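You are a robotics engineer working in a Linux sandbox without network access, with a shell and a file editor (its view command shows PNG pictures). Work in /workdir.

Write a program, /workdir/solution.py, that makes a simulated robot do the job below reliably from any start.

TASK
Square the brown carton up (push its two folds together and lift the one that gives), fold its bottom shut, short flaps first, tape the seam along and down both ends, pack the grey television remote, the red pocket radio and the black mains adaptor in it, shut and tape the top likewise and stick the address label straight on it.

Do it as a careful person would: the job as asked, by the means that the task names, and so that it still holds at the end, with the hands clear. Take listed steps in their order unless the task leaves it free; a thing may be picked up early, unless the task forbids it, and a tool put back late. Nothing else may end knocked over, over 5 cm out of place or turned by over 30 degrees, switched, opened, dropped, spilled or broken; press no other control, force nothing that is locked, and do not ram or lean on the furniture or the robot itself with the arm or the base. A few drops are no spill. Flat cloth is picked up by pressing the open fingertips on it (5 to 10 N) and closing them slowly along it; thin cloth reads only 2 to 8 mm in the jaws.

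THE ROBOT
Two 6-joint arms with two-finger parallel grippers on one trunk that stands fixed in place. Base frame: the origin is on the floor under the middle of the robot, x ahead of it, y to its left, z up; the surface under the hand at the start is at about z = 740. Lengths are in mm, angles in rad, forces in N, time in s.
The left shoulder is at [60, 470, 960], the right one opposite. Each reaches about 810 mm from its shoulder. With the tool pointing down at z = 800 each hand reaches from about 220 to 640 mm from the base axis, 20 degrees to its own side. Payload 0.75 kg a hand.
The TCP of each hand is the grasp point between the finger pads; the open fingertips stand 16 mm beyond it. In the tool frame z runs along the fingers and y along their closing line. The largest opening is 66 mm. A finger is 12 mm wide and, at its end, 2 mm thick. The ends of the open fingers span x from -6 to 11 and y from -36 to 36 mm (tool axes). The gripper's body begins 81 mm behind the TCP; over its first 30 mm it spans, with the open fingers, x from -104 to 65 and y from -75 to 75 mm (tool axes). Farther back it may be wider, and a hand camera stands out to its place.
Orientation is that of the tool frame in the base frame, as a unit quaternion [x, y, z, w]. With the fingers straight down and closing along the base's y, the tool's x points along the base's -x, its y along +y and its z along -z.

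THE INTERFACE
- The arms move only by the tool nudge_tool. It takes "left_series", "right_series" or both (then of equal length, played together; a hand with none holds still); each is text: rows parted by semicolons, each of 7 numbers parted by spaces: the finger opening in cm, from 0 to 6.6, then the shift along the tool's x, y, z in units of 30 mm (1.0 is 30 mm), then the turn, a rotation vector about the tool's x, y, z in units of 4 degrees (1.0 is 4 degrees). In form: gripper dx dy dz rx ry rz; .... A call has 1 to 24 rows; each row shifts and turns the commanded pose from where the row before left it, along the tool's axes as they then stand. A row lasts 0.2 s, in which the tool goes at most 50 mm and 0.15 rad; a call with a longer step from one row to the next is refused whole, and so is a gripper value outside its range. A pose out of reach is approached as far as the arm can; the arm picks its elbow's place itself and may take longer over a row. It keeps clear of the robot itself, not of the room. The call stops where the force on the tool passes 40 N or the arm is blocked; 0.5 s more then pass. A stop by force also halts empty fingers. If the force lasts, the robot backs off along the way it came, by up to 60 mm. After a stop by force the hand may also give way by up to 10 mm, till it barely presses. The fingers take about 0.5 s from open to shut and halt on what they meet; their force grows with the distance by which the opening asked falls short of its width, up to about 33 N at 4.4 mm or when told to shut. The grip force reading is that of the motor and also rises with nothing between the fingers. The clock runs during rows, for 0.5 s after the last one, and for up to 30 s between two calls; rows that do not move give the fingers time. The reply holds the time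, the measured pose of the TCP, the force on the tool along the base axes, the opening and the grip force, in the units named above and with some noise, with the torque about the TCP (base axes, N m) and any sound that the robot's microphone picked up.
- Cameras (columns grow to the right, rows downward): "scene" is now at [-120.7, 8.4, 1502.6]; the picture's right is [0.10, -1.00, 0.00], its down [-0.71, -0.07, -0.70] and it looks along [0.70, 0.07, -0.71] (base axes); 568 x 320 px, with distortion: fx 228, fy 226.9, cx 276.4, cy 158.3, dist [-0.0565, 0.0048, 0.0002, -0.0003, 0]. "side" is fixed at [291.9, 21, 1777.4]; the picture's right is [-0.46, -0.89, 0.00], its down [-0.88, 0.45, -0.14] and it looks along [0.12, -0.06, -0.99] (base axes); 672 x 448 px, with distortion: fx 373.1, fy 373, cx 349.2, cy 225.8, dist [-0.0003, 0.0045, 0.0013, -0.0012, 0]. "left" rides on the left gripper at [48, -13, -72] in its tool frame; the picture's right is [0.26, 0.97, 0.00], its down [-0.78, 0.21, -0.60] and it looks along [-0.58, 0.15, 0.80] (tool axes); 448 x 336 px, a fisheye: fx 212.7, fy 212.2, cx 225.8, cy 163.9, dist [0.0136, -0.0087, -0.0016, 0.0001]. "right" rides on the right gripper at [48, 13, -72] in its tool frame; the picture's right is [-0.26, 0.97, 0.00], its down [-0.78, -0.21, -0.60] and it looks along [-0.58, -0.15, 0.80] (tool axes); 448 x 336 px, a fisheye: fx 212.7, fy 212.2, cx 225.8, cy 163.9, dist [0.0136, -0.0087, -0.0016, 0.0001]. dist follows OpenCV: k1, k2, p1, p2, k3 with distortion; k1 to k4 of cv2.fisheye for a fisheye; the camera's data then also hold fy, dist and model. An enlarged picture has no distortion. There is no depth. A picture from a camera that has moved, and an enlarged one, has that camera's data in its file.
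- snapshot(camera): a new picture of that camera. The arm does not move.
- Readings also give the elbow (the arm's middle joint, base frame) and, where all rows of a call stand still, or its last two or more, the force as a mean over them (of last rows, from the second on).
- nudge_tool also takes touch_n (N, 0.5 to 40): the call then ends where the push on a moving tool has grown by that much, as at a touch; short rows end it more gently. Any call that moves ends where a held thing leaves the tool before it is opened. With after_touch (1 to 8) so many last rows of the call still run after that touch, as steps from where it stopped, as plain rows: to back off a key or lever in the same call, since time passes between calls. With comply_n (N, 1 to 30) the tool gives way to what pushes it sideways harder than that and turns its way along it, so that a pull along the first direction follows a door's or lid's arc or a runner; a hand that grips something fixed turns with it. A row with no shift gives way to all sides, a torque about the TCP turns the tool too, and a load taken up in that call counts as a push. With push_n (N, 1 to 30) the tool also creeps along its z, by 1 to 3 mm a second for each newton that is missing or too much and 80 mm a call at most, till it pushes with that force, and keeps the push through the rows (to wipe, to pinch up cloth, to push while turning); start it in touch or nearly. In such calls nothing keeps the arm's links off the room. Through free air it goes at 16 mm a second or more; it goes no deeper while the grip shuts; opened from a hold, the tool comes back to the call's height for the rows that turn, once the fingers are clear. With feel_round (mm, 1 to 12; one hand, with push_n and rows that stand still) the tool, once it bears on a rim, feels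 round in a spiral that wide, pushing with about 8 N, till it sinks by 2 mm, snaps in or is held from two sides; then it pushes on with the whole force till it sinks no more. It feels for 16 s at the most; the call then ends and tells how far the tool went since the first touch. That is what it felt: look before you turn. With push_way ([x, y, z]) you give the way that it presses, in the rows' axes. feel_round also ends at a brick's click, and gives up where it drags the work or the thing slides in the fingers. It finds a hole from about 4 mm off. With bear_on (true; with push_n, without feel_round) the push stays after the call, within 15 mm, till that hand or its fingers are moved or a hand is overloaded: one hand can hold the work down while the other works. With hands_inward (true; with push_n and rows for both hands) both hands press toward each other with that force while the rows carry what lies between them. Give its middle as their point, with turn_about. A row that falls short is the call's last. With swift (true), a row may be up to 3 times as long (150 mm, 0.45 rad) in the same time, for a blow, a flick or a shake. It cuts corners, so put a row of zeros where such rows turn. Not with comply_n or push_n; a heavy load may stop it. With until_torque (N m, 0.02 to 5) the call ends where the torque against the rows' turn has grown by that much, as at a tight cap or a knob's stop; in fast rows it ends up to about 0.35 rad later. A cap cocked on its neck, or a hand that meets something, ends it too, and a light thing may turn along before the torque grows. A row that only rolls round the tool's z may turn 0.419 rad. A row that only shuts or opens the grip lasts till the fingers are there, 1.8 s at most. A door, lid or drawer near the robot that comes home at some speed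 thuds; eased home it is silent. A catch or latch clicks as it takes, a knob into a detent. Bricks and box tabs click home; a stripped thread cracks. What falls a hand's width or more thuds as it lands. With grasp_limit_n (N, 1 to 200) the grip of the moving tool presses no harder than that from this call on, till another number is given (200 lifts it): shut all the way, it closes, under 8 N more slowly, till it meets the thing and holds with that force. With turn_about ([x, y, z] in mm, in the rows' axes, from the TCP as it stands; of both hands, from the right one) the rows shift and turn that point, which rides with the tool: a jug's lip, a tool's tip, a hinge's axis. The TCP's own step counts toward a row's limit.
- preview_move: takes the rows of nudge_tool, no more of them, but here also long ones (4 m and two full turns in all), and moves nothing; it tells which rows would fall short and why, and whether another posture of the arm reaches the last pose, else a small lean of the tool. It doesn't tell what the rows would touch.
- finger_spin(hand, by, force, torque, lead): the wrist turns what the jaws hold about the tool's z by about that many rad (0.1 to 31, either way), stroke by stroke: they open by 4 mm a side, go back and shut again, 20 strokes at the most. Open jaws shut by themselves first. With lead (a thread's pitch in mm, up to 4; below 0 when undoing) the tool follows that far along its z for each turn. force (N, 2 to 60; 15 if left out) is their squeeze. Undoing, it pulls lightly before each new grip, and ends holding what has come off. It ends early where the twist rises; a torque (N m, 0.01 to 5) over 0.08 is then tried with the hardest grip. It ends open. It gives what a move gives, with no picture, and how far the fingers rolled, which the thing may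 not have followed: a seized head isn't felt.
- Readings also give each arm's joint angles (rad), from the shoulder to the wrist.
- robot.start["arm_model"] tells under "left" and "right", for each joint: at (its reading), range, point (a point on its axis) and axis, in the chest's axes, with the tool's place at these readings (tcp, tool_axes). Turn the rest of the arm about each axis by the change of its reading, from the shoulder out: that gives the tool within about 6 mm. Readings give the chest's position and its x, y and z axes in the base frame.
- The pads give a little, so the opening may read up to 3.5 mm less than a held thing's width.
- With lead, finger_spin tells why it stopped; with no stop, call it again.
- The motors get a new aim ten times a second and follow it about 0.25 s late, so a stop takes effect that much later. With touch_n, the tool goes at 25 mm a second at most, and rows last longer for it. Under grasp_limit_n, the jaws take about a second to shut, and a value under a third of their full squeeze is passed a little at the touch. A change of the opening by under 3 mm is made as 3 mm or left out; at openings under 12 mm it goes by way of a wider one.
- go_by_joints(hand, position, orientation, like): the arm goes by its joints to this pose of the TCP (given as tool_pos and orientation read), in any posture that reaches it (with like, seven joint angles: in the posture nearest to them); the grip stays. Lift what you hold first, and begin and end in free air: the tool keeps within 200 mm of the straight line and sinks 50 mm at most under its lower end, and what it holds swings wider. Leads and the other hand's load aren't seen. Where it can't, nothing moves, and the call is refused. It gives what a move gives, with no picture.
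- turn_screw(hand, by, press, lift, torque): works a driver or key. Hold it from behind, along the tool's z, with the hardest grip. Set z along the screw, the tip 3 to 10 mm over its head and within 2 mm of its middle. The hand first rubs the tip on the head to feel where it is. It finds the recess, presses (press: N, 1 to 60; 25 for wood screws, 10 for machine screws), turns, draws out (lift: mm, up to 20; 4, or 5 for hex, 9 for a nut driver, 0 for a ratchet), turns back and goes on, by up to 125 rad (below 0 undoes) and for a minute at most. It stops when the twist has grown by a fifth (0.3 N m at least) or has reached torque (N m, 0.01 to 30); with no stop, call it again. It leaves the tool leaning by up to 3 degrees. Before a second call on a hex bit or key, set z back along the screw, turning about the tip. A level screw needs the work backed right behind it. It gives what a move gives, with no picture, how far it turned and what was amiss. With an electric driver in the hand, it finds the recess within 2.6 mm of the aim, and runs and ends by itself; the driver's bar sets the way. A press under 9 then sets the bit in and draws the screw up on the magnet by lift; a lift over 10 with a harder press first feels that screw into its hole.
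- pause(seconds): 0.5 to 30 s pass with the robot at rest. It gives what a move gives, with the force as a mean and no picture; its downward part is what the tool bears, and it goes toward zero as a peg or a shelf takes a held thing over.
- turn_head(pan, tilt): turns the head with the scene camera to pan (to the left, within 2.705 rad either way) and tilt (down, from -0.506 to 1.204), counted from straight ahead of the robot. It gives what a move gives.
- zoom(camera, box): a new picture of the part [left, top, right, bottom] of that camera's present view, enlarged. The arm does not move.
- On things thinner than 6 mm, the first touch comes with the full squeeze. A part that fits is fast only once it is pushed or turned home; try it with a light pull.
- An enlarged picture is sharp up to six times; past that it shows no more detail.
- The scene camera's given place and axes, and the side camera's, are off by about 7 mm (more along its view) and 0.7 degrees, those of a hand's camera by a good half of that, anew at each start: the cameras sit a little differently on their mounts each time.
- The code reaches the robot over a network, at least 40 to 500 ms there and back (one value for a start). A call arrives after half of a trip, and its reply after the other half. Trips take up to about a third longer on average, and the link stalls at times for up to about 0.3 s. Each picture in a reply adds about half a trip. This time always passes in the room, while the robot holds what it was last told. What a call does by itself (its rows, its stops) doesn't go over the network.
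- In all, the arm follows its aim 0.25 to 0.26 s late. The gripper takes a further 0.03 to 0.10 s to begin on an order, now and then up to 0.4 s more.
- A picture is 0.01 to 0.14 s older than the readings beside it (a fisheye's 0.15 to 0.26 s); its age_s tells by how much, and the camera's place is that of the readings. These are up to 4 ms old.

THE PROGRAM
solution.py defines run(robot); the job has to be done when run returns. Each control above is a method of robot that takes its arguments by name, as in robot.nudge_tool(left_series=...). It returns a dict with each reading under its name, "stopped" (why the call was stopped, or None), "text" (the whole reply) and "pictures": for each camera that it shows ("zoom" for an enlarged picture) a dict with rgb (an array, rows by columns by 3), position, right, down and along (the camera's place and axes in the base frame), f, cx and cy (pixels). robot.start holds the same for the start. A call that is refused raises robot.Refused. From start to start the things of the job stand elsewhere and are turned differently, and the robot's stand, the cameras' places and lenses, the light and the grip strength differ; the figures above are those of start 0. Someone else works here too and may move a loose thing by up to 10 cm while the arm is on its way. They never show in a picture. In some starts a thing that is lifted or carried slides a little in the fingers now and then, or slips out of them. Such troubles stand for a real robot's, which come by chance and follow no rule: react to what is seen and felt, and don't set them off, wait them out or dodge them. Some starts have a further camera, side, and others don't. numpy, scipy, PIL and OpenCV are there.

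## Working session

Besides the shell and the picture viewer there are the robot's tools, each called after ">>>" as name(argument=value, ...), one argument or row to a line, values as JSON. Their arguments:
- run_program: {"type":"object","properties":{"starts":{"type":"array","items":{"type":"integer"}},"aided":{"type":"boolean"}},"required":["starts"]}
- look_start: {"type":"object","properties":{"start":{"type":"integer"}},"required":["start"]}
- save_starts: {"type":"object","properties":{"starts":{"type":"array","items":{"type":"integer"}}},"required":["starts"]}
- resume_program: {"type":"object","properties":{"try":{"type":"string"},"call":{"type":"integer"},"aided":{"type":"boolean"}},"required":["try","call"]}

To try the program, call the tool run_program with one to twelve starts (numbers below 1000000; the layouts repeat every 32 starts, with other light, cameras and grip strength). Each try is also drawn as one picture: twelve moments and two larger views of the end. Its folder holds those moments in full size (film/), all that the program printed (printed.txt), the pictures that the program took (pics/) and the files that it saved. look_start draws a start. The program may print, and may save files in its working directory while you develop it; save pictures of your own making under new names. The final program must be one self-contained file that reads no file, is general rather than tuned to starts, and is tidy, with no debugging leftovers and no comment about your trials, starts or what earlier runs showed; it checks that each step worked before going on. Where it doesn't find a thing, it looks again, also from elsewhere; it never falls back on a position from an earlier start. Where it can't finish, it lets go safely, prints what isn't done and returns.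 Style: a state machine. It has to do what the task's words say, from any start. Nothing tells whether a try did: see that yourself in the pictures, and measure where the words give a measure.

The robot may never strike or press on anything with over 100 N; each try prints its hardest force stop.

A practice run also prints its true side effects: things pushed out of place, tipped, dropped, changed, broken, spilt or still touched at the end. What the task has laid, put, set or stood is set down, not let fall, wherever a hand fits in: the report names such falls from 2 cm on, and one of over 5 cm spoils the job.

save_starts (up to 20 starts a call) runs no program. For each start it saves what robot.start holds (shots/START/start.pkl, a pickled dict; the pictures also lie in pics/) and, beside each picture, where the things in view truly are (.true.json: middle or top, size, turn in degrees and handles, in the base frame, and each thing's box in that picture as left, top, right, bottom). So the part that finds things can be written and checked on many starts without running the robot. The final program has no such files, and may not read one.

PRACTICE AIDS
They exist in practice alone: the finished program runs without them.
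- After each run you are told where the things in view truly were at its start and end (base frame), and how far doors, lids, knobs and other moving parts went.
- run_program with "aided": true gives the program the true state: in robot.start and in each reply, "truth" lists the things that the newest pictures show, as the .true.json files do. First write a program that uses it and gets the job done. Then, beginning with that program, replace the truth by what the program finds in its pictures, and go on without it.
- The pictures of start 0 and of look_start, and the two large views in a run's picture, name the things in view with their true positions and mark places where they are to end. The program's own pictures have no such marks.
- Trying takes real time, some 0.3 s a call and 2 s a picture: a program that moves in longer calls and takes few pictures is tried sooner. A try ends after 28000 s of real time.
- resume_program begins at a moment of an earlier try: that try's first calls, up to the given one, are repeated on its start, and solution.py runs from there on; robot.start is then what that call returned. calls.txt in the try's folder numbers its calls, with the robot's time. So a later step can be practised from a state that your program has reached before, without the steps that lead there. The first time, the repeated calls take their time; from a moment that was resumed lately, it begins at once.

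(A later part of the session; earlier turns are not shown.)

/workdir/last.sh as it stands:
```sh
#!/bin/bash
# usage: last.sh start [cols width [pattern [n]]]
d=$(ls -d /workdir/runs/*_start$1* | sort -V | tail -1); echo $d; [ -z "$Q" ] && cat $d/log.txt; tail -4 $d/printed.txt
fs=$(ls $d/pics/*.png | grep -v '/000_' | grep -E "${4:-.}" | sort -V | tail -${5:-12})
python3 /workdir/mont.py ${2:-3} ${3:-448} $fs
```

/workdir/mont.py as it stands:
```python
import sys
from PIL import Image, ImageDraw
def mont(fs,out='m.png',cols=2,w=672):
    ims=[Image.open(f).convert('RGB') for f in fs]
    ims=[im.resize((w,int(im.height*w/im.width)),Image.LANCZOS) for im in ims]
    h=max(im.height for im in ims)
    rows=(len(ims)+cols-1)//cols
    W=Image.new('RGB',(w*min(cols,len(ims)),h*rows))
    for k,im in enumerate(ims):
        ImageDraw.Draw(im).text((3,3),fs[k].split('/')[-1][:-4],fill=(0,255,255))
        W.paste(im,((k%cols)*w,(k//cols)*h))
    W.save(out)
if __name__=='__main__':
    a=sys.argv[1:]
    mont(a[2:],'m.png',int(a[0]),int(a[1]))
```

>>> run_program(
  starts=[29,13,22,4,26],
  aided=true,
)

```text
start 29: the program ran to its end; ended at 41 s after 28 calls; force stops 7, the hardest at 40 N; side effects: none; picture: runs/010_start29/film.png
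truly, at the start (base frame, mm): brown carton middle [425.0, -130.0, 742.0], turned -90.0 degrees; grey television remote middle [390.0, 125.0, 750.0], turned -90.0 degrees; brown carton inside top [385.0, -130.0, 818.0], turned -90.0 degrees; red pocket radio middle [370.0, 42.0, 754.0], turned -90.0 degrees; black mains adaptor middle [545.0, 80.0, 755.0], turned -90.0 degrees; address label middle [629.0, -100.0, 815.0], turned -90.0 degrees; brown carton left bottom flap middle [345.0, -95.0, 748.0], turned to 0.0 degrees (shut 90.0, open 0.0); brown carton front bottom flap middle [341.0, -130.0, 742.0], turned to 0.0 degrees (shut 90.0, open 0.0); brown carton left wall middle [425.0, -95.0, 748.0], turned to 2.0 degrees (shut 90.0, open 0.0); brown carton back bottom flap middle [341.0, -280.0, 751.0], turned to 0.0 degrees (shut 90.0, open 0.0); brown carton back wall middle [425.0, -280.0, 751.0], turned to 178.0 degrees (shut 90.0, open 0.0); brown carton right bottom flap middle [345.0, -315.0, 744.0], turned to -0.0 degrees (shut 90.0, open 0.0); brown carton left top flap middle [505.0, -95.0, 748.0], turned to 0.0 degrees (shut 90.0, open 0.0); brown carton front top flap middle [509.0, -130.0, 742.0], turned to 0.0 degrees (shut 90.0, open 0.0); brown carton back top flap middle [509.0, -280.0, 751.0], turned to 0.0 degrees (shut 90.0, open 0.0); label feeder middle [655.0, -100.0, 777.0], turned -90.0 degrees
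truly, at the end (base frame, mm): brown carton middle [459.0, -86.0, 742.0], turned -89.0 degrees; grey television remote middle [390.0, 126.0, 750.0], turned -89.0 degrees; brown carton inside top [419.0, -87.0, 818.0], turned -89.0 degrees; red pocket radio middle [370.0, 63.0, 754.0], turned -74.0 degrees; black mains adaptor middle [545.0, 80.0, 755.0], turned -90.0 degrees; address label middle [629.0, -100.0, 815.0], turned -90.0 degrees; brown carton left wall middle [458.0, -51.0, 748.0], turned to 2.0 degrees (shut 90.0, open 0.0); brown carton left top flap middle [538.0, -49.0, 748.0], turned to 0.2 degrees (shut 90.0, open 0.0); brown carton left bottom flap middle [378.0, -53.0, 748.0], turned to 0.2 degrees (shut 90.0, open 0.0); red tape gun middle [455.0, -510.0, 769.0], turned 10.0 degrees; brown carton front top flap middle [542.0, -84.0, 742.0], turned to -0.0 degrees (shut 90.0, open 0.0); brown carton front bottom flap middle [375.0, -88.0, 742.0], turned to 0.0 degrees (shut 90.0, open 0.0); label feeder middle [655.0, -100.0, 777.0], turned -90.0 degrees; brown carton back wall middle [462.0, -236.0, 751.0], turned to 178.0 degrees (shut 90.0, open 0.0); brown carton right wall middle [463.0, -272.0, 744.0], turned to 2.0 degrees (shut 90.0, open 0.0); brown carton back top flap middle [546.0, -234.0, 751.0], turned to 0.4 degrees (shut 90.0, open 0.0)
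truly, parts that move: brown carton left bottom flap turns from 90 (shut) to 0 (open) degrees: 0 at the start, 0 to 0.2 on the way, 0.2 at the end; brown carton front bottom flap turns from 90 (shut) to 0 (open) degrees: 0 at the start, 0 to 0 on the way, 0 at the end; brown carton left wall turns from 90 (shut) to 0 (open) degrees: 2 at the start, 2 to 2.2 on the way, 2 at the end; brown carton back bottom flap turns from 90 (shut) to 0 (open) degrees: 0 at the start, 0 to 0.4 on the way, 0.4 at the end; brown carton back wall turns from 90 (shut) to 0 (open) degrees: 178 at the start, 177.8 to 178 on the way, 178 at the end; brown carton right bottom flap turns from 90 (shut) to 0 (open) degrees: -0 at the start, -0 to -0 on the way, -0 at the end; brown carton left top flap turns from 90 (shut) to 0 (open) degrees: 0 at the start, 0 to 0.2 on the way, 0.2 at the end; brown carton front top flap turns from 90 (shut) to 0 (open) degrees: 0 at the start, 0 to 0 on the way, -0 at the end

start 13: the program ran to its end; ended at 37 s after 24 calls; force stops 2, the hardest at 44 N; side effects: parcel is still touched; picture: runs/010_start13/film.png
truly, at the start (base frame, mm): brown carton middle [383.0, -131.0, 742.0], turned -88.0 degrees; grey television remote middle [367.0, 111.0, 750.0], turned -88.0 degrees; brown carton inside top [343.0, -132.0, 818.0], turned -88.0 degrees; red pocket radio middle [323.0, 44.0, 754.0], turned 89.0 degrees; black mains adaptor middle [545.0, 80.0, 755.0], turned -90.0 degrees; address label middle [629.0, -100.0, 815.0], turned -90.0 degrees; brown carton back wall middle [388.0, -280.0, 751.0], turned to 178.0 degrees (shut 90.0, open 0.0); brown carton back bottom flap middle [304.0, -283.0, 751.0], turned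 to 0.0 degrees (shut 90.0, open 0.0); brown carton front bottom flap middle [299.0, -133.0, 742.0], turned to 0.0 degrees (shut 90.0, open 0.0); brown carton left wall middle [381.0, -96.0, 748.0], turned to 2.0 degrees (shut 90.0, open 0.0); brown carton back top flap middle [471.0, -278.0, 751.0], turned to 0.0 degrees (shut 90.0, open 0.0); brown carton right bottom flap middle [309.0, -318.0, 744.0], turned to -0.0 degrees (shut 90.0, open 0.0); brown carton left bottom flap middle [302.0, -98.0, 748.0], turned to 0.0 degrees (shut 90.0, open 0.0); brown carton front top flap middle [466.0, -128.0, 742.0], turned to 0.0 degrees (shut 90.0, open 0.0); brown carton left top flap middle [461.0, -93.0, 748.0], turned to 0.0 degrees (shut 90.0, open 0.0); label feeder middle [655.0, -100.0, 777.0], turned -90.0 degrees
truly, at the end (base frame, mm): brown carton middle [387.0, -124.0, 745.0], turned -89.0 degrees; grey television remote middle [367.0, 111.0, 750.0], turned -88.0 degrees; brown carton inside top [347.0, -127.0, 822.0], turned -89.0 degrees; red pocket radio middle [322.0, 46.0, 754.0], turned 90.0 degrees; black mains adaptor middle [545.0, 80.0, 755.0], turned -90.0 degrees; address label middle [629.0, -100.0, 815.0], turned -90.0 degrees; brown carton left wall middle [386.0, -89.0, 753.0], turned to 2.0 degrees (shut 90.0, open 0.0); brown carton left bottom flap middle [306.0, -91.0, 753.0], turned to 0.0 degrees (shut 90.0, open 0.0); brown carton left top flap middle [466.0, -87.0, 753.0], turned to 0.0 degrees (shut 90.0, open 0.0); brown carton front bottom flap middle [303.0, -126.0, 745.0], turned to -0.0 degrees (shut 90.0, open 0.0); brown carton front top flap middle [471.0, -121.0, 745.0], turned to -0.0 degrees (shut 90.0, open 0.0);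 red tape gun middle [455.0, -510.0, 769.0], turned 10.0 degrees; brown carton back wall middle [391.0, -274.0, 750.0], turned to 178.0 degrees (shut 90.0, open 0.0); brown carton right bottom flap middle [312.0, -311.0, 742.0], turned to 0.2 degrees (shut 90.0, open 0.0); brown carton back bottom flap middle [307.0, -276.0, 750.0], turned to 0.0 degrees (shut 90.0, open 0.0); brown carton back top flap middle [475.0, -271.0, 750.0], turned to 0.0 degrees (shut 90.0, open 0.0)
truly, parts that move: brown carton back wall turns from 90 (shut) to 0 (open) degrees: 178 at the start, 178 to 178 on the way, 178 at the end; brown carton back bottom flap turns from 90 (shut) to 0 (open) degrees: 0 at the start, 0 to 0 on the way, 0 at the end; brown carton front bottom flap turns from 90 (shut) to 0 (open) degrees: 0 at the start, 0 to 0 on the way, -0 at the end; brown carton left wall turns from 90 (shut) to 0 (open) degrees: 2 at the start, 2 to 2 on the way, 2 at the end; brown carton back top flap turns from 90 (shut) to 0 (open) degrees: 0 at the start, 0 to 0 on the way, 0 at the end; brown carton right bottom flap turns from 90 (shut) to 0 (open) degrees: -0 at the start, -0 to 0.2 on the way, 0.2 at the end; brown carton left bottom flap turns from 90 (shut) to 0 (open) degrees: 0 at the start, 0 to 0 on the way, 0 at the end; brown carton front top flap turns from 90 (shut) to 0 (open) degrees: 0 at the start, 0 to 0 on the way, -0 at the end

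start 22: the program ran to its end; ended at 48 s after 31 calls; force stops 0; side effects: parcel gun is still touched; picture: runs/010_start22/film.png
truly, at the start (base frame, mm): brown carton middle [422.0, -155.0, 742.0], turned -87.0 degrees; grey television remote middle [403.0, 121.0, 750.0], turned -95.0 degrees; brown carton inside top [382.0, -157.0, 818.0], turned -87.0 degrees; red pocket radio middle [371.0, 48.0, 754.0], turned -89.0 degrees; black mains adaptor middle [567.0, 48.0, 755.0], turned -75.0 degrees; address label middle [642.0, -84.0, 815.0], turned -94.0 degrees; brown carton back bottom flap middle [345.0, -308.0, 751.0], turned to 0.0 degrees (shut 90.0, open 0.0); brown carton front bottom flap middle [338.0, -159.0, 742.0], turned to 0.0 degrees (shut 90.0, open 0.0); brown carton back wall middle [429.0, -304.0, 751.0], turned to 178.0 degrees (shut 90.0, open 0.0); brown carton left bottom flap middle [340.0, -123.0, 748.0], turned to 0.0 degrees (shut 90.0, open 0.0); brown carton right bottom flap middle [351.0, -343.0, 744.0], turned to -0.0 degrees (shut 90.0, open 0.0); brown carton left wall middle [420.0, -120.0, 748.0], turned to 2.0 degrees (shut 90.0, open 0.0); brown carton right wall middle [430.0, -340.0, 744.0], turned to 2.0 degrees (shut 90.0, open 0.0); brown carton back top flap middle [513.0, -300.0, 751.0], turned to 0.0 degrees (shut 90.0, open 0.0); brown carton front top flap middle [505.0, -151.0, 742.0], turned to 0.0 degrees (shut 90.0, open 0.0); brown carton left top flap middle [500.0, -116.0, 748.0], turned to 0.0 degrees (shut 90.0, open 0.0)
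truly, at the end (base frame, mm): brown carton middle [422.0, -155.0, 742.0], turned -87.0 degrees; grey television remote middle [403.0, 121.0, 750.0], turned -95.0 degrees; brown carton inside top [382.0, -157.0, 818.0], turned -87.0 degrees; red pocket radio middle [371.0, 48.0, 754.0], turned -89.0 degrees; black mains adaptor middle [567.0, 48.0, 755.0], turned -75.0 degrees; address label middle [642.0, -84.0, 815.0], turned -94.0 degrees; red tape gun middle [465.0, -231.0, 836.0], turned 169.0 degrees; brown carton back top flap middle [512.0, -300.0, 751.0], turned to 0.0 degrees (shut 90.0, open 0.0); brown carton front top flap middle [505.0, -151.0, 742.0], turned to 0.1 degrees (shut 90.0, open 0.0); brown carton back wall middle [429.0, -304.0, 751.0], turned to 178.0 degrees (shut 90.0, open 0.0); brown carton right top flap middle [510.0, -336.0, 744.0], turned to 0.0 degrees (shut 90.0, open 0.0); brown carton left top flap middle [500.0, -116.0, 748.0], turned to 0.0 degrees (shut 90.0, open 0.0); brown carton right wall middle [430.0, -340.0, 744.0], turned to 2.0 degrees (shut 90.0, open 0.0); brown carton left wall middle [420.0, -120.0, 748.0], turned to 2.0 degrees (shut 90.0, open 0.0); brown carton back bottom flap middle [345.0, -308.0, 751.0], turned to 0.4 degrees (shut 90.0, open 0.0); brown carton front bottom flap middle [338.0, -159.0, 742.0], turned to 0.1 degrees (shut 90.0, open 0.0)
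truly, parts that move: brown carton back bottom flap turns from 90 (shut) to 0 (open) degrees: 0 at the start, 0 to 0.4 on the way, 0.4 at the end; brown carton front bottom flap turns from 90 (shut) to 0 (open) degrees: 0 at the start, 0 to 0.1 on the way, 0.1 at the end; brown carton back wall turns from 90 (shut) to 0 (open) degrees: 178 at the start, 178 to 178 on the way, 178 at the end; brown carton left bottom flap turns from 90 (shut) to 0 (open) degrees: 0 at the start, 0 to 0.3 on the way, 0.3 at the end; brown carton right bottom flap turns from 90 (shut) to 0 (open) degrees: -0 at the start, -0 to -0 on the way, -0 at the end; brown carton left wall turns from 90 (shut) to 0 (open) degrees: 2 at the start, 2 to 2 on the way, 2 at the end; brown carton right wall turns from 90 (shut) to 0 (open) degrees: 2 at the start, 2 to 2 on the way, 2 at the end; brown carton back top flap turns from 90 (shut) to 0 (open) degrees: 0 at the start, 0 to 0 on the way, 0 at the end

start 4: the program ran to its end; ended at 94 s after 60 calls; force stops 0; side effects: parcel gun is still touched; picture: runs/010_start4/film.png
truly, at the start (base frame, mm): grey television remote middle [452.0, 122.0, 750.0], turned -91.0 degrees; brown carton inside top [445.0, -155.0, 818.0], turned -83.0 degrees; red pocket radio middle [473.0, 46.0, 754.0], turned -102.0 degrees; black mains adaptor middle [596.0, 50.0, 755.0], turned -72.0 degrees; address label middle [661.0, -90.0, 815.0], turned -89.0 degrees; brown carton front bottom flap middle [402.0, -160.0, 742.0], turned to 0.0 degrees (shut 90.0, open 0.0); brown carton left bottom flap middle [401.0, -125.0, 748.0], turned to 0.0 degrees (shut 90.0, open 0.0); brown carton back bottom flap middle [421.0,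 -309.0, 751.0], turned to 0.0 degrees (shut 90.0, open 0.0); brown carton left wall middle [480.0, -115.0, 748.0], turned to 2.0 degrees (shut 90.0, open 0.0); brown carton right bottom flap middle [429.0, -343.0, 744.0], turned to -0.0 degrees (shut 90.0, open 0.0); brown carton back wall middle [504.0, -298.0, 751.0], turned to 178.0 degrees (shut 90.0, open 0.0); brown carton right wall middle [508.0, -333.0, 744.0], turned to 2.0 degrees (shut 90.0, open 0.0); brown carton left top flap middle [560.0, -104.0, 748.0], turned to 0.0 degrees (shut 90.0, open 0.0); brown carton front top flap middle [568.0, -139.0, 742.0], turned to 0.0 degrees (shut 90.0, open 0.0); brown carton back top flap middle [587.0, -287.0, 751.0], turned to 0.0 degrees (shut 90.0, open 0.0); red tape gun middle [494.0, -485.0, 769.0], turned 8.0 degrees
truly, at the end (base frame, mm): brown carton middle [490.0, -132.0, 742.0], turned -87.0 degrees; grey television remote middle [452.0, 122.0, 750.0], turned -91.0 degrees; brown carton inside top [450.0, -134.0, 818.0], turned -87.0 degrees; red pocket radio middle [473.0, 46.0, 754.0], turned -102.0 degrees; black mains adaptor middle [596.0, 50.0, 755.0], turned -72.0 degrees; address label middle [661.0, -90.0, 815.0], turned -89.0 degrees; red tape gun middle [524.0, -422.0, 840.0], turned 177.0 degrees; brown carton right top flap middle [580.0, -313.0, 744.0], turned to -0.0 degrees (shut 90.0, open 0.0); brown carton right wall middle [500.0, -317.0, 744.0], turned to 2.0 degrees (shut 90.0, open 0.0); brown carton back top flap middle [582.0, -277.0, 751.0], turned to 0.0 degrees (shut 90.0, open 0.0); brown carton back wall middle [498.0, -282.0, 751.0], turned to 178.0 degrees (shut 90.0, open 0.0); brown carton right bottom flap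 middle [420.0, -321.0, 744.0], turned to -0.0 degrees (shut 90.0, open 0.0); carton leaflet middle [786.0, -403.0, 873.0], turned -89.0 degrees; brown carton back bottom flap middle [414.0, -286.0, 751.0], turned to 0.0 degrees (shut 90.0, open 0.0); brown carton front bottom flap middle [406.0, -137.0, 742.0], turned to 0.0 degrees (shut 90.0, open 0.0); brown carton left top flap middle [568.0, -93.0, 748.0], turned to 0.0 degrees (shut 90.0, open 0.0)
truly, parts that move: brown carton front bottom flap turns from 90 (shut) to 0 (open) degrees: 0 at the start, 0 to 0 on the way, 0 at the end; brown carton left bottom flap turns from 90 (shut) to 0 (open) degrees: 0 at the start, 0 to 0 on the way, 0 at the end; brown carton back bottom flap turns from 90 (shut) to 0 (open) degrees: 0 at the start, 0 to 0 on the way, 0 at the end; brown carton left wall turns from 90 (shut) to 0 (open) degrees: 2 at the start, 2 to 2 on the way, 2 at the end; brown carton right bottom flap turns from 90 (shut) to 0 (open) degrees: -0 at the start, -0 to -0 on the way, -0 at the end; brown carton back wall turns from 90 (shut) to 0 (open) degrees: 178 at the start, 178 to 178 on the way, 178 at the end; brown carton right wall turns from 90 (shut) to 0 (open) degrees: 2 at the start, 2 to 2 on the way, 2 at the end; brown carton left top flap turns from 90 (shut) to 0 (open) degrees: 0 at the start, 0 to 0 on the way, 0 at the end

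start 26: the program ran to its end; ended at 84 s after 60 calls; force stops 0; side effects: parcel gun is still touched; picture: runs/010_start26/film.png
truly, at the start (base frame, mm): grey television remote middle [372.0, 134.0, 750.0], turned 102.0 degrees; brown carton inside top [419.0, -159.0, 818.0], turned -87.0 degrees; red pocket radio middle [396.0, 36.0, 754.0], turned -89.0 degrees; black mains adaptor middle [556.0, 48.0, 755.0], turned -99.0 degrees; address label middle [627.0, -91.0, 815.0], turned -84.0 degrees; brown carton back bottom flap middle [381.0, -311.0, 751.0], turned to 0.0 degrees (shut 90.0, open 0.0); brown carton front bottom flap middle [375.0, -161.0, 742.0], turned to 0.0 degrees (shut 90.0, open 0.0); brown carton left bottom flap middle [377.0, -126.0, 748.0], turned to 0.0 degrees (shut 90.0, open 0.0); brown carton back wall middle [465.0, -307.0, 751.0], turned to 178.0 degrees (shut 90.0, open 0.0); brown carton right bottom flap middle [387.0, -346.0, 744.0], turned to -0.0 degrees (shut 90.0, open 0.0); brown carton left wall middle [457.0, -122.0, 748.0], turned to 2.0 degrees (shut 90.0, open 0.0); brown carton right wall middle [467.0, -342.0, 744.0], turned to 2.0 degrees (shut 90.0, open 0.0); brown carton back top flap middle [549.0, -303.0, 751.0], turned to 0.0 degrees (shut 90.0, open 0.0); brown carton left top flap middle [537.0, -118.0, 748.0], turned to 0.0 degrees (shut 90.0, open 0.0); brown carton front top flap middle [542.0, -153.0, 742.0], turned to 0.0 degrees (shut 90.0, open 0.0); red tape gun middle [449.0, -491.0, 769.0], turned 18.0 degrees
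truly, at the end (base frame, mm): brown carton middle [459.0, -138.0, 742.0], turned -89.0 degrees; grey television remote middle [372.0, 134.0, 750.0], turned 102.0 degrees; brown carton inside top [420.0, -139.0, 818.0], turned -89.0 degrees; red pocket radio middle [396.0, 36.0, 754.0], turned -89.0 degrees; black mains adaptor middle [556.0, 48.0, 755.0], turned -99.0 degrees; address label middle [627.0, -91.0, 815.0], turned -84.0 degrees; red tape gun middle [479.0, -235.0, 843.0], turned 172.0 degrees; brown carton back top flap middle [546.0, -287.0, 751.0], turned to 0.0 degrees (shut 90.0, open 0.0); brown carton back wall middle [462.0, -288.0, 751.0], turned to 178.0 degrees (shut 90.0, open 0.0); brown carton front top flap middle [543.0, -137.0, 742.0], turned to 0.1 degrees (shut 90.0, open 0.0); brown carton right wall middle [463.0, -324.0, 744.0], turned to 2.0 degrees (shut 90.0, open 0.0); brown carton left top flap middle [539.0, -102.0, 748.0], turned to 0.0 degrees (shut 90.0, open 0.0); brown carton left wall middle [459.0, -103.0, 748.0], turned to 2.0 degrees (shut 90.0, open 0.0); brown carton back bottom flap middle [378.0, -290.0, 751.0], turned to 0.4 degrees (shut 90.0, open 0.0); brown carton right bottom flap middle [383.0, -325.0, 744.0], turned to -0.0 degrees (shut 90.0, open 0.0); brown carton front bottom flap middle [375.0, -140.0, 742.0], turned to 0.1 degrees (shut 90.0, open 0.0)
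truly, parts that move: brown carton back bottom flap turns from 90 (shut) to 0 (open) degrees: 0 at the start, 0 to 0.5 on the way, 0.4 at the end; brown carton front bottom flap turns from 90 (shut) to 0 (open) degrees: 0 at the start, 0 to 0.1 on the way, 0.1 at the end; brown carton left bottom flap turns from 90 (shut) to 0 (open) degrees: 0 at the start, 0 to 0 on the way, 0 at the end; brown carton back wall turns from 90 (shut) to 0 (open) degrees: 178 at the start, 178 to 178 on the way, 178 at the end; brown carton right bottom flap turns from 90 (shut) to 0 (open) degrees: -0 at the start, -0.1 to -0 on the way, -0 at the end; brown carton left wall turns from 90 (shut) to 0 (open) degrees: 2 at the start, 2 to 2 on the way, 2 at the end; brown carton right wall turns from 90 (shut) to 0 (open) degrees: 2 at the start, 2 to 2 on the way, 2 at the end; brown carton back top flap turns from 90 (shut) to 0 (open) degrees: 0 at the start, 0 to 0 on the way, 0 at the end
```

```bash
cd /workdir; cat runs/010_start29/log.txt | cut -c1-240 | head -14;  cat runs/010_start13/log.txt | cut -c1-240 | head -12; ./last.sh 22 4 420 'zoom' 12 | cut -c1-200
```

```text
#5 above | L p[424 4 819] e[-1 5 4] r[0 -0 0] F[-12 14 3] w40.0/0 | R p[428 -407 823] e[3 -0 7] r[1 -1 0] F[2 -1 6] w40.0/0
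#6 down | L p[427 -1 759] e[2 0 18] r[-0 -0 -0] F[-17 21 19] w40.9/3 | R p[429 -405 755] e[4 2 13] r[1 -1 0] F[-4 -3 28] w41.1/3
tip [427.3 -5.9 743.7]
tip [428.8 -402.7 739.5]
     #7 stops so far: 1, the hardest at 40 N
#7 in | L p[429 -3 759] e[0 0 0] r[0 0 0] F[10 -10 2] w40.3/1 | R p[428 -404 756] e[0 0 0] r[0 0 0] F[2 -0 4] w40.7/3 STOP stopped in row 2 (left hand): the force on the tool passed its limit at 40 N (the readings are from after the 
    C[425 -130 742] yaw -90.0 tilt 0 in[385 -130 818] bbf=0 btf=0 bw=178 fbf=0 ftf=0 lbf=0 ltf=0 lw=2 rbf=-0
     #9 stops so far: 1, the hardest at 40 N
#9 arc8 | L p[429 -2 759] e[0 1 -0] r[0 0 0] F[8 -7 5] w40.5/1 | R p[424 -392 763] e[-1 -17 -12] r[-1 1 -1] F[10 -14 -11] w40.0/0
    C[427 -121 744] yaw -91.0 tilt 1 in[387 -119 820] bbf=0 btf=0 bw=178 fbf=0 ftf=0 lbf=0 ltf=0 lw=2 rbf=-0
     #10 stops so far: 1, the hardest at 40 N
#10 arc15 | L p[429 -2 759] e[0 1 -0] r[0 0 0] F[7 -5 5] w40.5/2 | R p[423 -391 780] e[-2 -19 -10] r[-1 1 -1] F[1 -15 -10] w40.0/0
    C[426 -120 749] yaw -91.0 tilt 4 in[387 -114 825] bbf=0 btf=0 bw=178 fbf=0 ftf=0 lbf=0 ltf=0 lw=2 rbf=-0
     #12 stops so far: 1, the hardest at 40 N
#5 above | L p[380 -1 820] e[2 1 5] r[0 -0 0] F[-12 15 2] w40.0/0 | R p[396 -405 823] e[3 3 7] r[1 -1 0] F[4 -0 5] w40.0/0
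     #6 stops so far: 1, the hardest at 44 N
#6 down | L p[382 -4 759] e[0 0 0] r[0 0 0] F[-4 5 1] w40.5/2 | R p[399 -403 763] e[0 0 0] r[0 0 0] F[2 0 6] w40.6/2 STOP stopped in row 5 (right hand): the force on the tool passed its limit at 44 N (the readings are from after the
tip [382.6 -9.5 743.8]
tip [399.5 -400.6 747.3]
     #7 stops so far: 2, the hardest at 44 N
#7 in | L p[385 -10 760] e[0 0 0] r[0 0 0] F[-2 2 2] w40.3/1 | R p[400 -395 763] e[0 0 0] r[0 0 0] F[4 -0 4] w40.3/1 STOP stopped in row 4 (left hand): the force on the tool passed its limit at 40 N (the readings are from after the 
    C[386 -123 746] yaw -88.0 tilt 2 in[347 -127 822] bbf=0 btf=0 bw=178 fbf=0 ftf=0 lbf=0 ltf=0 lw=2 rbf=0
     #9 stops so far: 2, the hardest at 44 N
#9 arc8 | L p[385 -10 760] e[0 0 0] r[0 0 0] F[2 -1 2] w40.3/1 | R p[392 -377 768] e[0 -2 -6] r[-0 0 -0] F[12 1 -8] w40.0/0
    C[386 -122 745] yaw -88.0 tilt 2 in[347 -126 822] bbf=0 btf=0 bw=178 fbf=0 ftf=0 lbf=0 ltf=0 lw=2 rbf=0
     #10 stops so far: 2, the hardest at 44 N
/workdir/runs/010_start22
#9 at | R p[398 -551 760] e[-1 -0 0] r[0 0 -0] F[-2 1 5] w66.0/0
#11 grip | R p[399 -551 759] e[-0 -1 -1] r[-0 -0 -0] F[-2 -1 6] w21.6/25
   gun True c [-47 18 13] h [35 -1 -29] tilt 0 []
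#12 lift | R p[392 -547 901] e[-8 3 -19] r[1 2 0] F[2 0 -15] w21.6/26
   gun True c [-45 18 21] h [32 -0 -32] tilt 10 []
#14 up | R p[536 -235 1026] e[-1 -3 -13] r[-1 1 -0] F[-20 -2 -5] w21.6/26
[0.13 0.43 1.45 1.15 1.25 1.61]
   gun True c [-48 15 21] h [28 -3 -33] tilt 97 []
#18 over | R p[536 -234 971] e[-1 -3 -8] r[-1 1 -0] F[3 -0 2] w21.6/26
   gun True c [-48 16 21] h [29 -3 -33] tilt 97 []
   nose [467 -236 793]
    C[422 -155 742] yaw -87.0 tilt 0 in[382 -157 818] btf=0 bw=178 ftf=0 ltf=0 lw=2 rtf=-0 rw=2
#19 press | R p[538 -232 934] e[1 -0 2] r[1 2 -1] F[4 1 9] w22.9/26
   gun True c [-51 7 13] h [34 1 -29] tilt 89 []
   nose [465 -227 757]
    C[422 -155 742] yaw -87.0 tilt 0 in[382 -157 818] bbf=0 btf=0 bw=178 ftf=0 ltf=0 lw=2 rtf=-0 rw=2
#21 drag | R p[471 -222 921] e[4 -2 -10] r[1 4 -2] F[16 1 1] w24.2/26
   gun True c [-52 3 13] h [34 4 -27] tilt 87 []
   nose [392 -216 748]
    C[422 -155 742] yaw -87.0 tilt 0 in[382 -157 818] bbf=0 btf=0 bw=178 fbf=0 ftf=0 ltf=0 lw=2 rtf=-0 rw=2
#23 raise | R p[441 -216 956] e[2 -2 -23] r[-1 2 -0] F[16 2 -11] w22.0/27
   gun True c [-49 12 22] h [28 -0 -32] tilt 96 []
   nose [366 -217 780]
    C[422 -155 742] yaw -87.0 tilt 0 in[382 -157 818] bbf=0 btf=0 bw=178 fbf=0 ftf=0 lbf=0 ltf=0 lw=2 rw=2
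#25 lean35 | R p[503 -226 924] e[-4 1 -11] r[-1 0 0] F[-17 -1 -1] w21.8/26
   gun True c [-51 14 23] h [26 -1 -32] tilt 96 []
   nose [368 -214 789]
    C[422 -155 742] yaw -87.0 tilt 0 in[382 -157 818] bbf=0 btf=0 bw=178 fbf=0 ftf=0 ltf=0 lw=2 rtf=-0 rw=2
#27 lean60 | R p[543 -234 868] e[2 -1 4] r[1 1 -1] F[-15 -2 11] w22.2/26
   gun True c [-54 13 16] h [30 0 -28] tilt 90 []
   nose [363 -208 807]
    C[422 -155 742] yaw -87.0 tilt 0 in[382 -157 819] bbf=0 btf=0 bw=178 ftf=0 ltf=0 lw=2 rtf=0 rw=2
#29 pull | R p[508 -229 876] e[-3 -1 -28] r[-1 2 0] F[21 2 -14] w21.8/26
   gun True c [-54 16 17] h [28 -1 -27] tilt 90 []
   nose [326 -208 819]
    C[422 -155 742] yaw -87.0 tilt 0 in[382 -157 818] bbf=0 btf=0 bw=178 fbf=0 ftf=0 ltf=0 lw=2 rtf=0 rw=2
```

View /workdir/m.png

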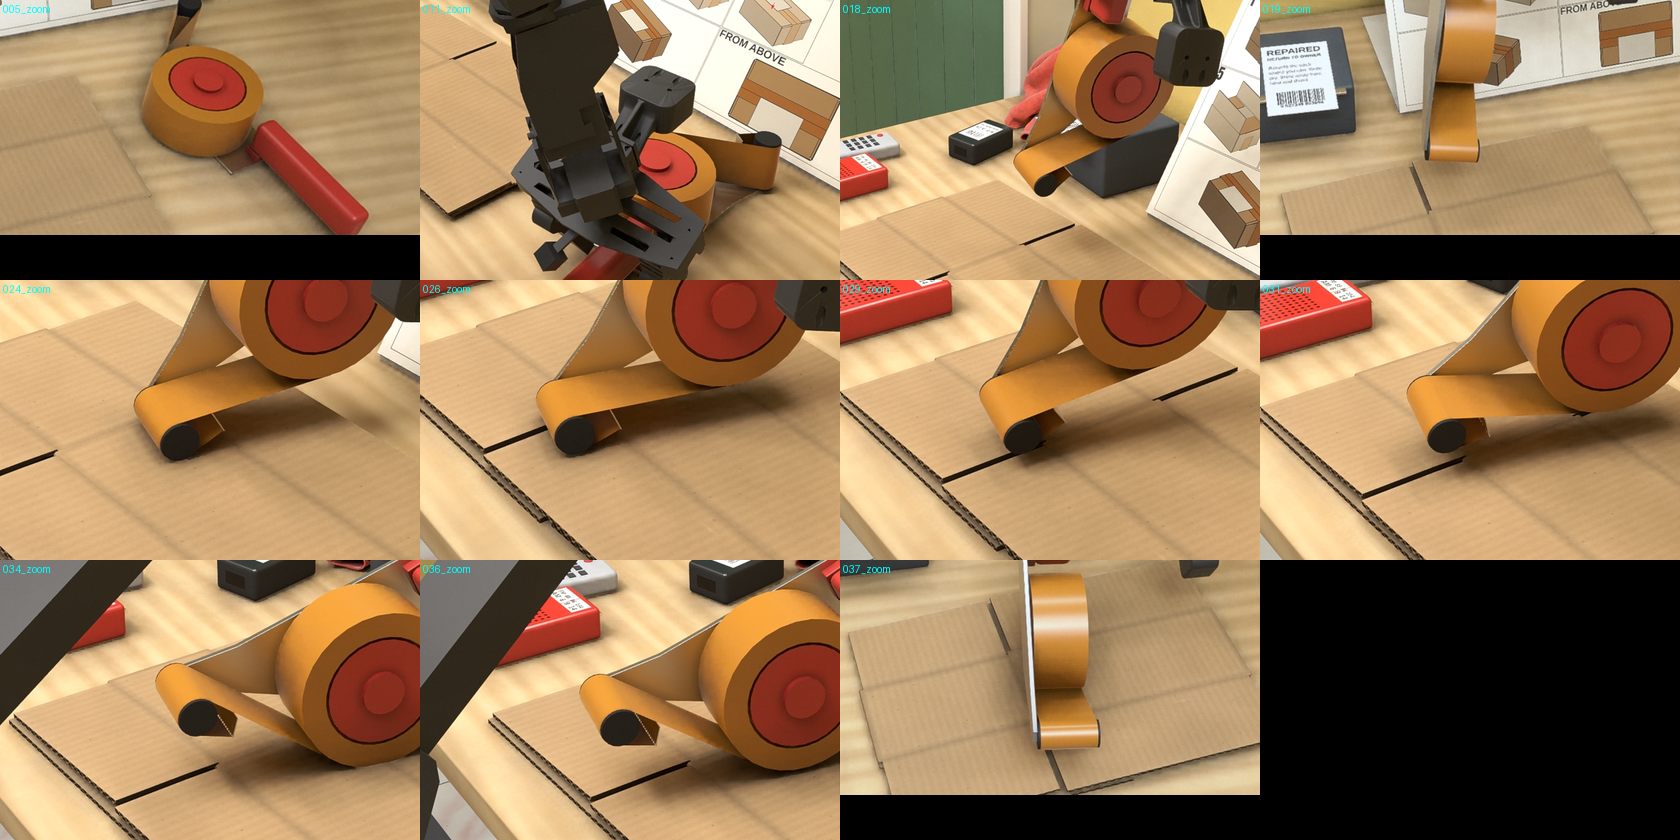

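```bash
cd /workdir; ./last.sh 4 4 420 'zoom' 11 | grep -v '^    C' | cut -c1-200; cp m.png m2.png; grep -E 'gun|#|nose' runs/010_start26/log.txt | cut -c1-150 | tail -32
```

```text
/workdir/runs/010_start4
cal 2017 1682 [220 202 111 209 264  77 218 151 192 384 294 346 276 253 110  30  27]
[-1.0 -0.2 0.1 3.0 -0.0 -0.9 -2.2 -1.6 6.3 -0.3 -0.3 0.0] +- [0.1 0.1 0.1 0.0 0.1 0.5 1.0 0.9 1.2 0.1 0.1 0.5]
[-0.8 -0.2 0.1 2.0 0.0 0.8 -3.7 0.9 0.2 0.2 -0.2 -0.0] +- [0.2 0.1 0.1 0.0 0.1 0.5 1.1 1.0 1.3 0.1 0.1 0.5]
[1.0 -0.2 -0.2 -0.0 -0.0 0.0] +- [4.1 5.5 5.3 0.3 0.3 0.2]
#37 at | R p[450 -508 761] e[1 0 1] r[0 -0 0] F[4 -1 5] w66.1/0
#39 grip | R p[450 -508 760] e[2 0 -0] r[0 -0 0] F[-0 -1 5] w21.7/30
   gun True c [-47 18 -9] h [47 0 -9] tilt 0 []
#40 pivot | R p[469 -474 939] e[4 2 -9] r[1 2 0] F[12 -6 -3] w21.7/30
   gun True c [-47 18 -11] h [47 1 -9] tilt 89 []
   gun True c [-47 18 -11] h [47 2 -9] tilt 89 []
#43 up | R p[533 -232 1028] e[-4 -1 -12] r[-1 1 1] F[-18 -4 -2] w21.7/30
[0.09 0.48 1.68 1.69 1.34 1.16]
   gun True c [-46 17 -11] h [47 1 -9] tilt 87 []
#47 over | R p[584 -419 968] e[-3 3 -12] r[-0 1 0] F[-20 6 0] w21.7/30
   gun True c [-47 18 -10] h [47 1 -8] tilt 88 []
   nose [512 -419 790]
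#48 press | R p[587 -420 924] e[-0 2 2] r[1 2 0] F[-12 4 11] w22.4/30
   gun True c [-47 15 -11] h [47 3 -8] tilt 88 []
   nose [513 -415 747]
#50 drag | R p[518 -406 908] e[0 3 -13] r[1 4 0] F[16 -5 -6] w23.9/30
   gun True c [-44 9 -18] h [49 7 -2] tilt 81 []
   nose [439 -402 734]
#52 raise | R p[490 -402 959] e[2 2 -20] r[-0 2 0] F[16 -2 -14] w21.7/30
   gun True c [-45 17 -14] h [47 1 -6] tilt 84 []
   nose [416 -401 782]
#54 lean35 | R p[552 -416 926] e[-4 1 -9] r[-0 1 0] F[-17 4 2] w21.7/30
   gun True c [-46 18 -13] h [46 1 -5] tilt 86 []
   nose [416 -403 793]
#56 lean60 | R p[588 -422 858] e[-3 1 -6] r[-0 1 -0] F[-19 4 8] w21.7/30
   gun True c [-46 18 -14] h [47 2 -6] tilt 89 []
   nose [408 -400 796]
#58 pull | R p[558 -414 877] e[-3 3 -27] r[0 2 0] F[19 -4 -15] w21.7/30
   gun True c [-46 18 -14] h [48 0 -5] tilt 89 []
   nose [377 -393 820]
#37 at | R p[408 -521 759] e[-1 1 -1] r[0 0 0] F[4 1 6] w66.0/0
#39 grip | R p[408 -521 758] e[-1 1 -2] r[0 0 -0] F[-0 -0 5] w21.8/33
   gun True c [-48 15 -11] h [46 -2 -11] tilt 0 []
#40 pivot | R p[464 -475 934] e[-1 1 -14] r[1 3 0] F[14 -6 -5] w21.8/33
   gun True c [-42 23 -6] h [51 7 -13] tilt 94 []
   gun True c [-42 24 -6] h [51 7 -14] tilt 94 []
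#43 up | R p[533 -232 1023] e[-4 -1 -16] r[-1 1 1] F[-17 -2 -2] w21.8/32
   gun True c [-41 23 -6] h [52 6 -13] tilt 93 []
#47 over | R p[536 -232 967] e[-1 -0 -13] r[-1 1 0] F[3 0 1] w21.8/33
   gun True c [-40 23 -7] h [53 7 -14] tilt 93 []
   nose [466 -233 789]
#48 press | R p[535 -231 931] e[-1 0 -1] r[1 3 -0] F[-11 -1 11] w22.0/33
   gun True c [-40 20 -11] h [54 7 -9] tilt 89 []
   nose [460 -226 755]
#50 drag | R p[467 -221 921] e[-1 -2 -10] r[1 4 -1] F[10 1 -1] w23.0/33
   gun True c [-40 17 -12] h [55 11 -9] tilt 88 []
   nose [387 -217 747]
#52 raise | R p[436 -214 957] e[-2 -0 -22] r[-1 3 1] F[13 1 -14] w21.8/33
   gun True c [-40 22 -8] h [53 8 -13] tilt 92 []
   nose [361 -215 781]
#54 lean35 | R p[499 -224 922] e[-8 2 -13] r[-1 1 0] F[-15 -1 2] w21.8/33
   gun True c [-39 21 -8] h [56 5 -13] tilt 93 []
   nose [362 -213 789]
#56 lean60 | R p[537 -230 865] e[-3 2 1] r[0 1 -0] F[-9 0 13] w21.8/33
   gun True c [-36 17 -10] h [58 0 -10] tilt 92 []
   nose [358 -207 802]
#58 pull | R p[505 -228 875] e[-6 -1 -29] r[-1 2 0] F[14 1 -17] w21.8/34
   gun True c [-37 17 -11] h [57 2 -9] tilt 89 []
   nose [324 -208 817]
```

View /workdir/m2.png

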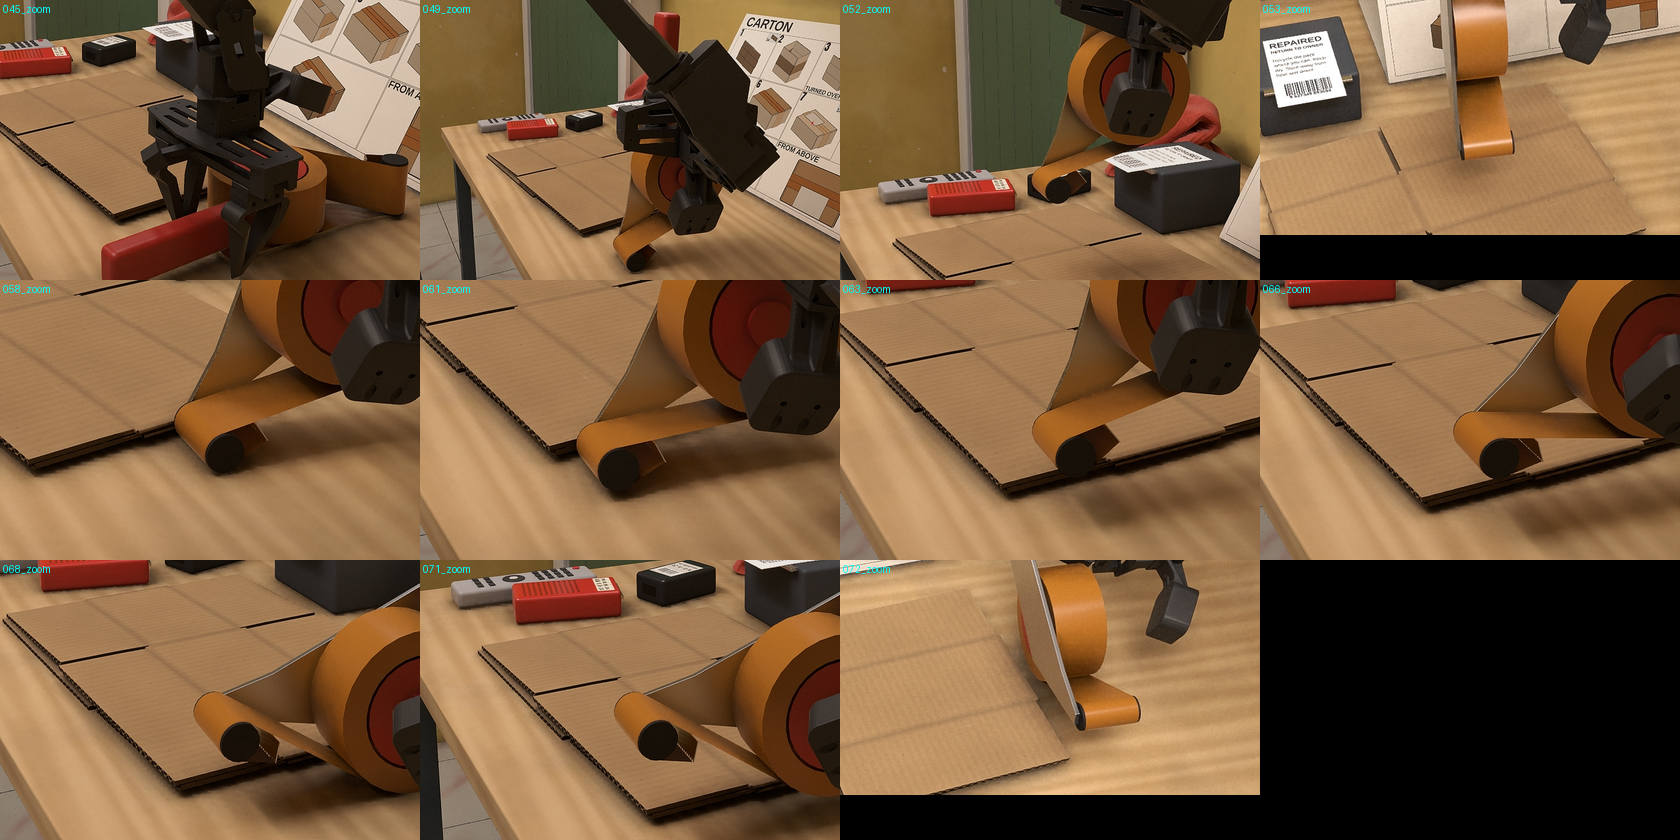

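```bash
cd /workdir; grep -v 'stops so' runs/010_start29/log.txt | cut -c1-200 | sed -n '8,20p'; Q=1 ./last.sh 29 3 560 'zoom|side' 7
```

```text
    C[427 -121 744] yaw -91.0 tilt 1 in[387 -119 820] bbf=0 btf=0 bw=178 fbf=0 ftf=0 lbf=0 ltf=0 lw=2 rbf=-0
#10 arc15 | L p[429 -2 759] e[0 1 -0] r[0 0 0] F[7 -5 5] w40.5/2 | R p[423 -391 780] e[-2 -19 -10] r[-1 1 -1] F[1 -15 -10] w40.0/0
    C[426 -120 749] yaw -91.0 tilt 4 in[387 -114 825] bbf=0 btf=0 bw=178 fbf=0 ftf=0 lbf=0 ltf=0 lw=2 rbf=-0
#12 arc30 | L p[432 1 759] e[3 4 -0] r[0 -0 0] F[6 -2 5] w40.7/2 | R p[423 -384 811] e[-2 -26 -12] r[-2 1 -1] F[-2 -23 -6] w40.0/0
    C[428 -116 758] yaw -91.0 tilt 8 in[389 -104 834] bbf=0 btf=0 bw=178 fbf=0 ftf=0 lbf=0 ltf=0 lw=2 rbf=-0
#13 arc45 | L p[433 3 759] e[4 6 0] r[1 -0 0] F[6 0 7] w40.7/3 | R p[427 -377 839] e[2 -40 -12] r[-3 1 -1] F[-2 -32 -4] w40.0/0
    C[430 -112 766] yaw -91.0 tilt 13 in[390 -95 841] bbf=0 btf=0 bw=178 fbf=0 ftf=0 lbf=0 ltf=0 lw=2 rbf=-0
#15 arc60 | L p[434 4 759] e[5 7 -1] r[1 0 1] F[9 -7 3] w40.5/1 | R p[432 -375 846] e[0 0 0] r[0 0 0] F[8 1 2] w40.0/0 STOP stopped in row 3 (right hand): the force on the tool passed its limit at 40 
    C[432 -111 768] yaw -90.0 tilt 14 in[393 -93 843] bbf=0 btf=0 bw=178 fbf=0 ftf=0 lbf=0 ltf=0 lw=2 rbf=-0
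#17 arc75 | L p[437 4 760] e[12 15 10] r[1 -0 1] F[10 -8 4] w40.3/1 | R p[439 -374 857] e[0 0 0] r[0 0 0] F[7 1 2] w40.0/0 STOP stopped in row 7 (right hand): the force on the tool passed its limit at
    C[436 -111 771] yaw -90.0 tilt 15 in[397 -91 845] bbf=0 btf=0 bw=178 fbf=0 ftf=0 lbf=0 ltf=0 lw=2 rbf=-0
#18 arc90 | L p[443 13 758] e[18 24 8] r[2 -0 2] F[10 -8 3] w40.3/1 | R p[444 -361 868] e[0 0 0] r[0 0 0] F[7 2 2] w40.0/0 STOP stopped in row 8 (right hand): the force on the tool passed its limit at
    C[442 -102 774] yaw -90.0 tilt 17 in[403 -80 847] bbf=0 btf=0 bw=178 fbf=0 ftf=0 lbf=0 ltf=0 lw=2 rbf=-0
/workdir/runs/010_start29
```

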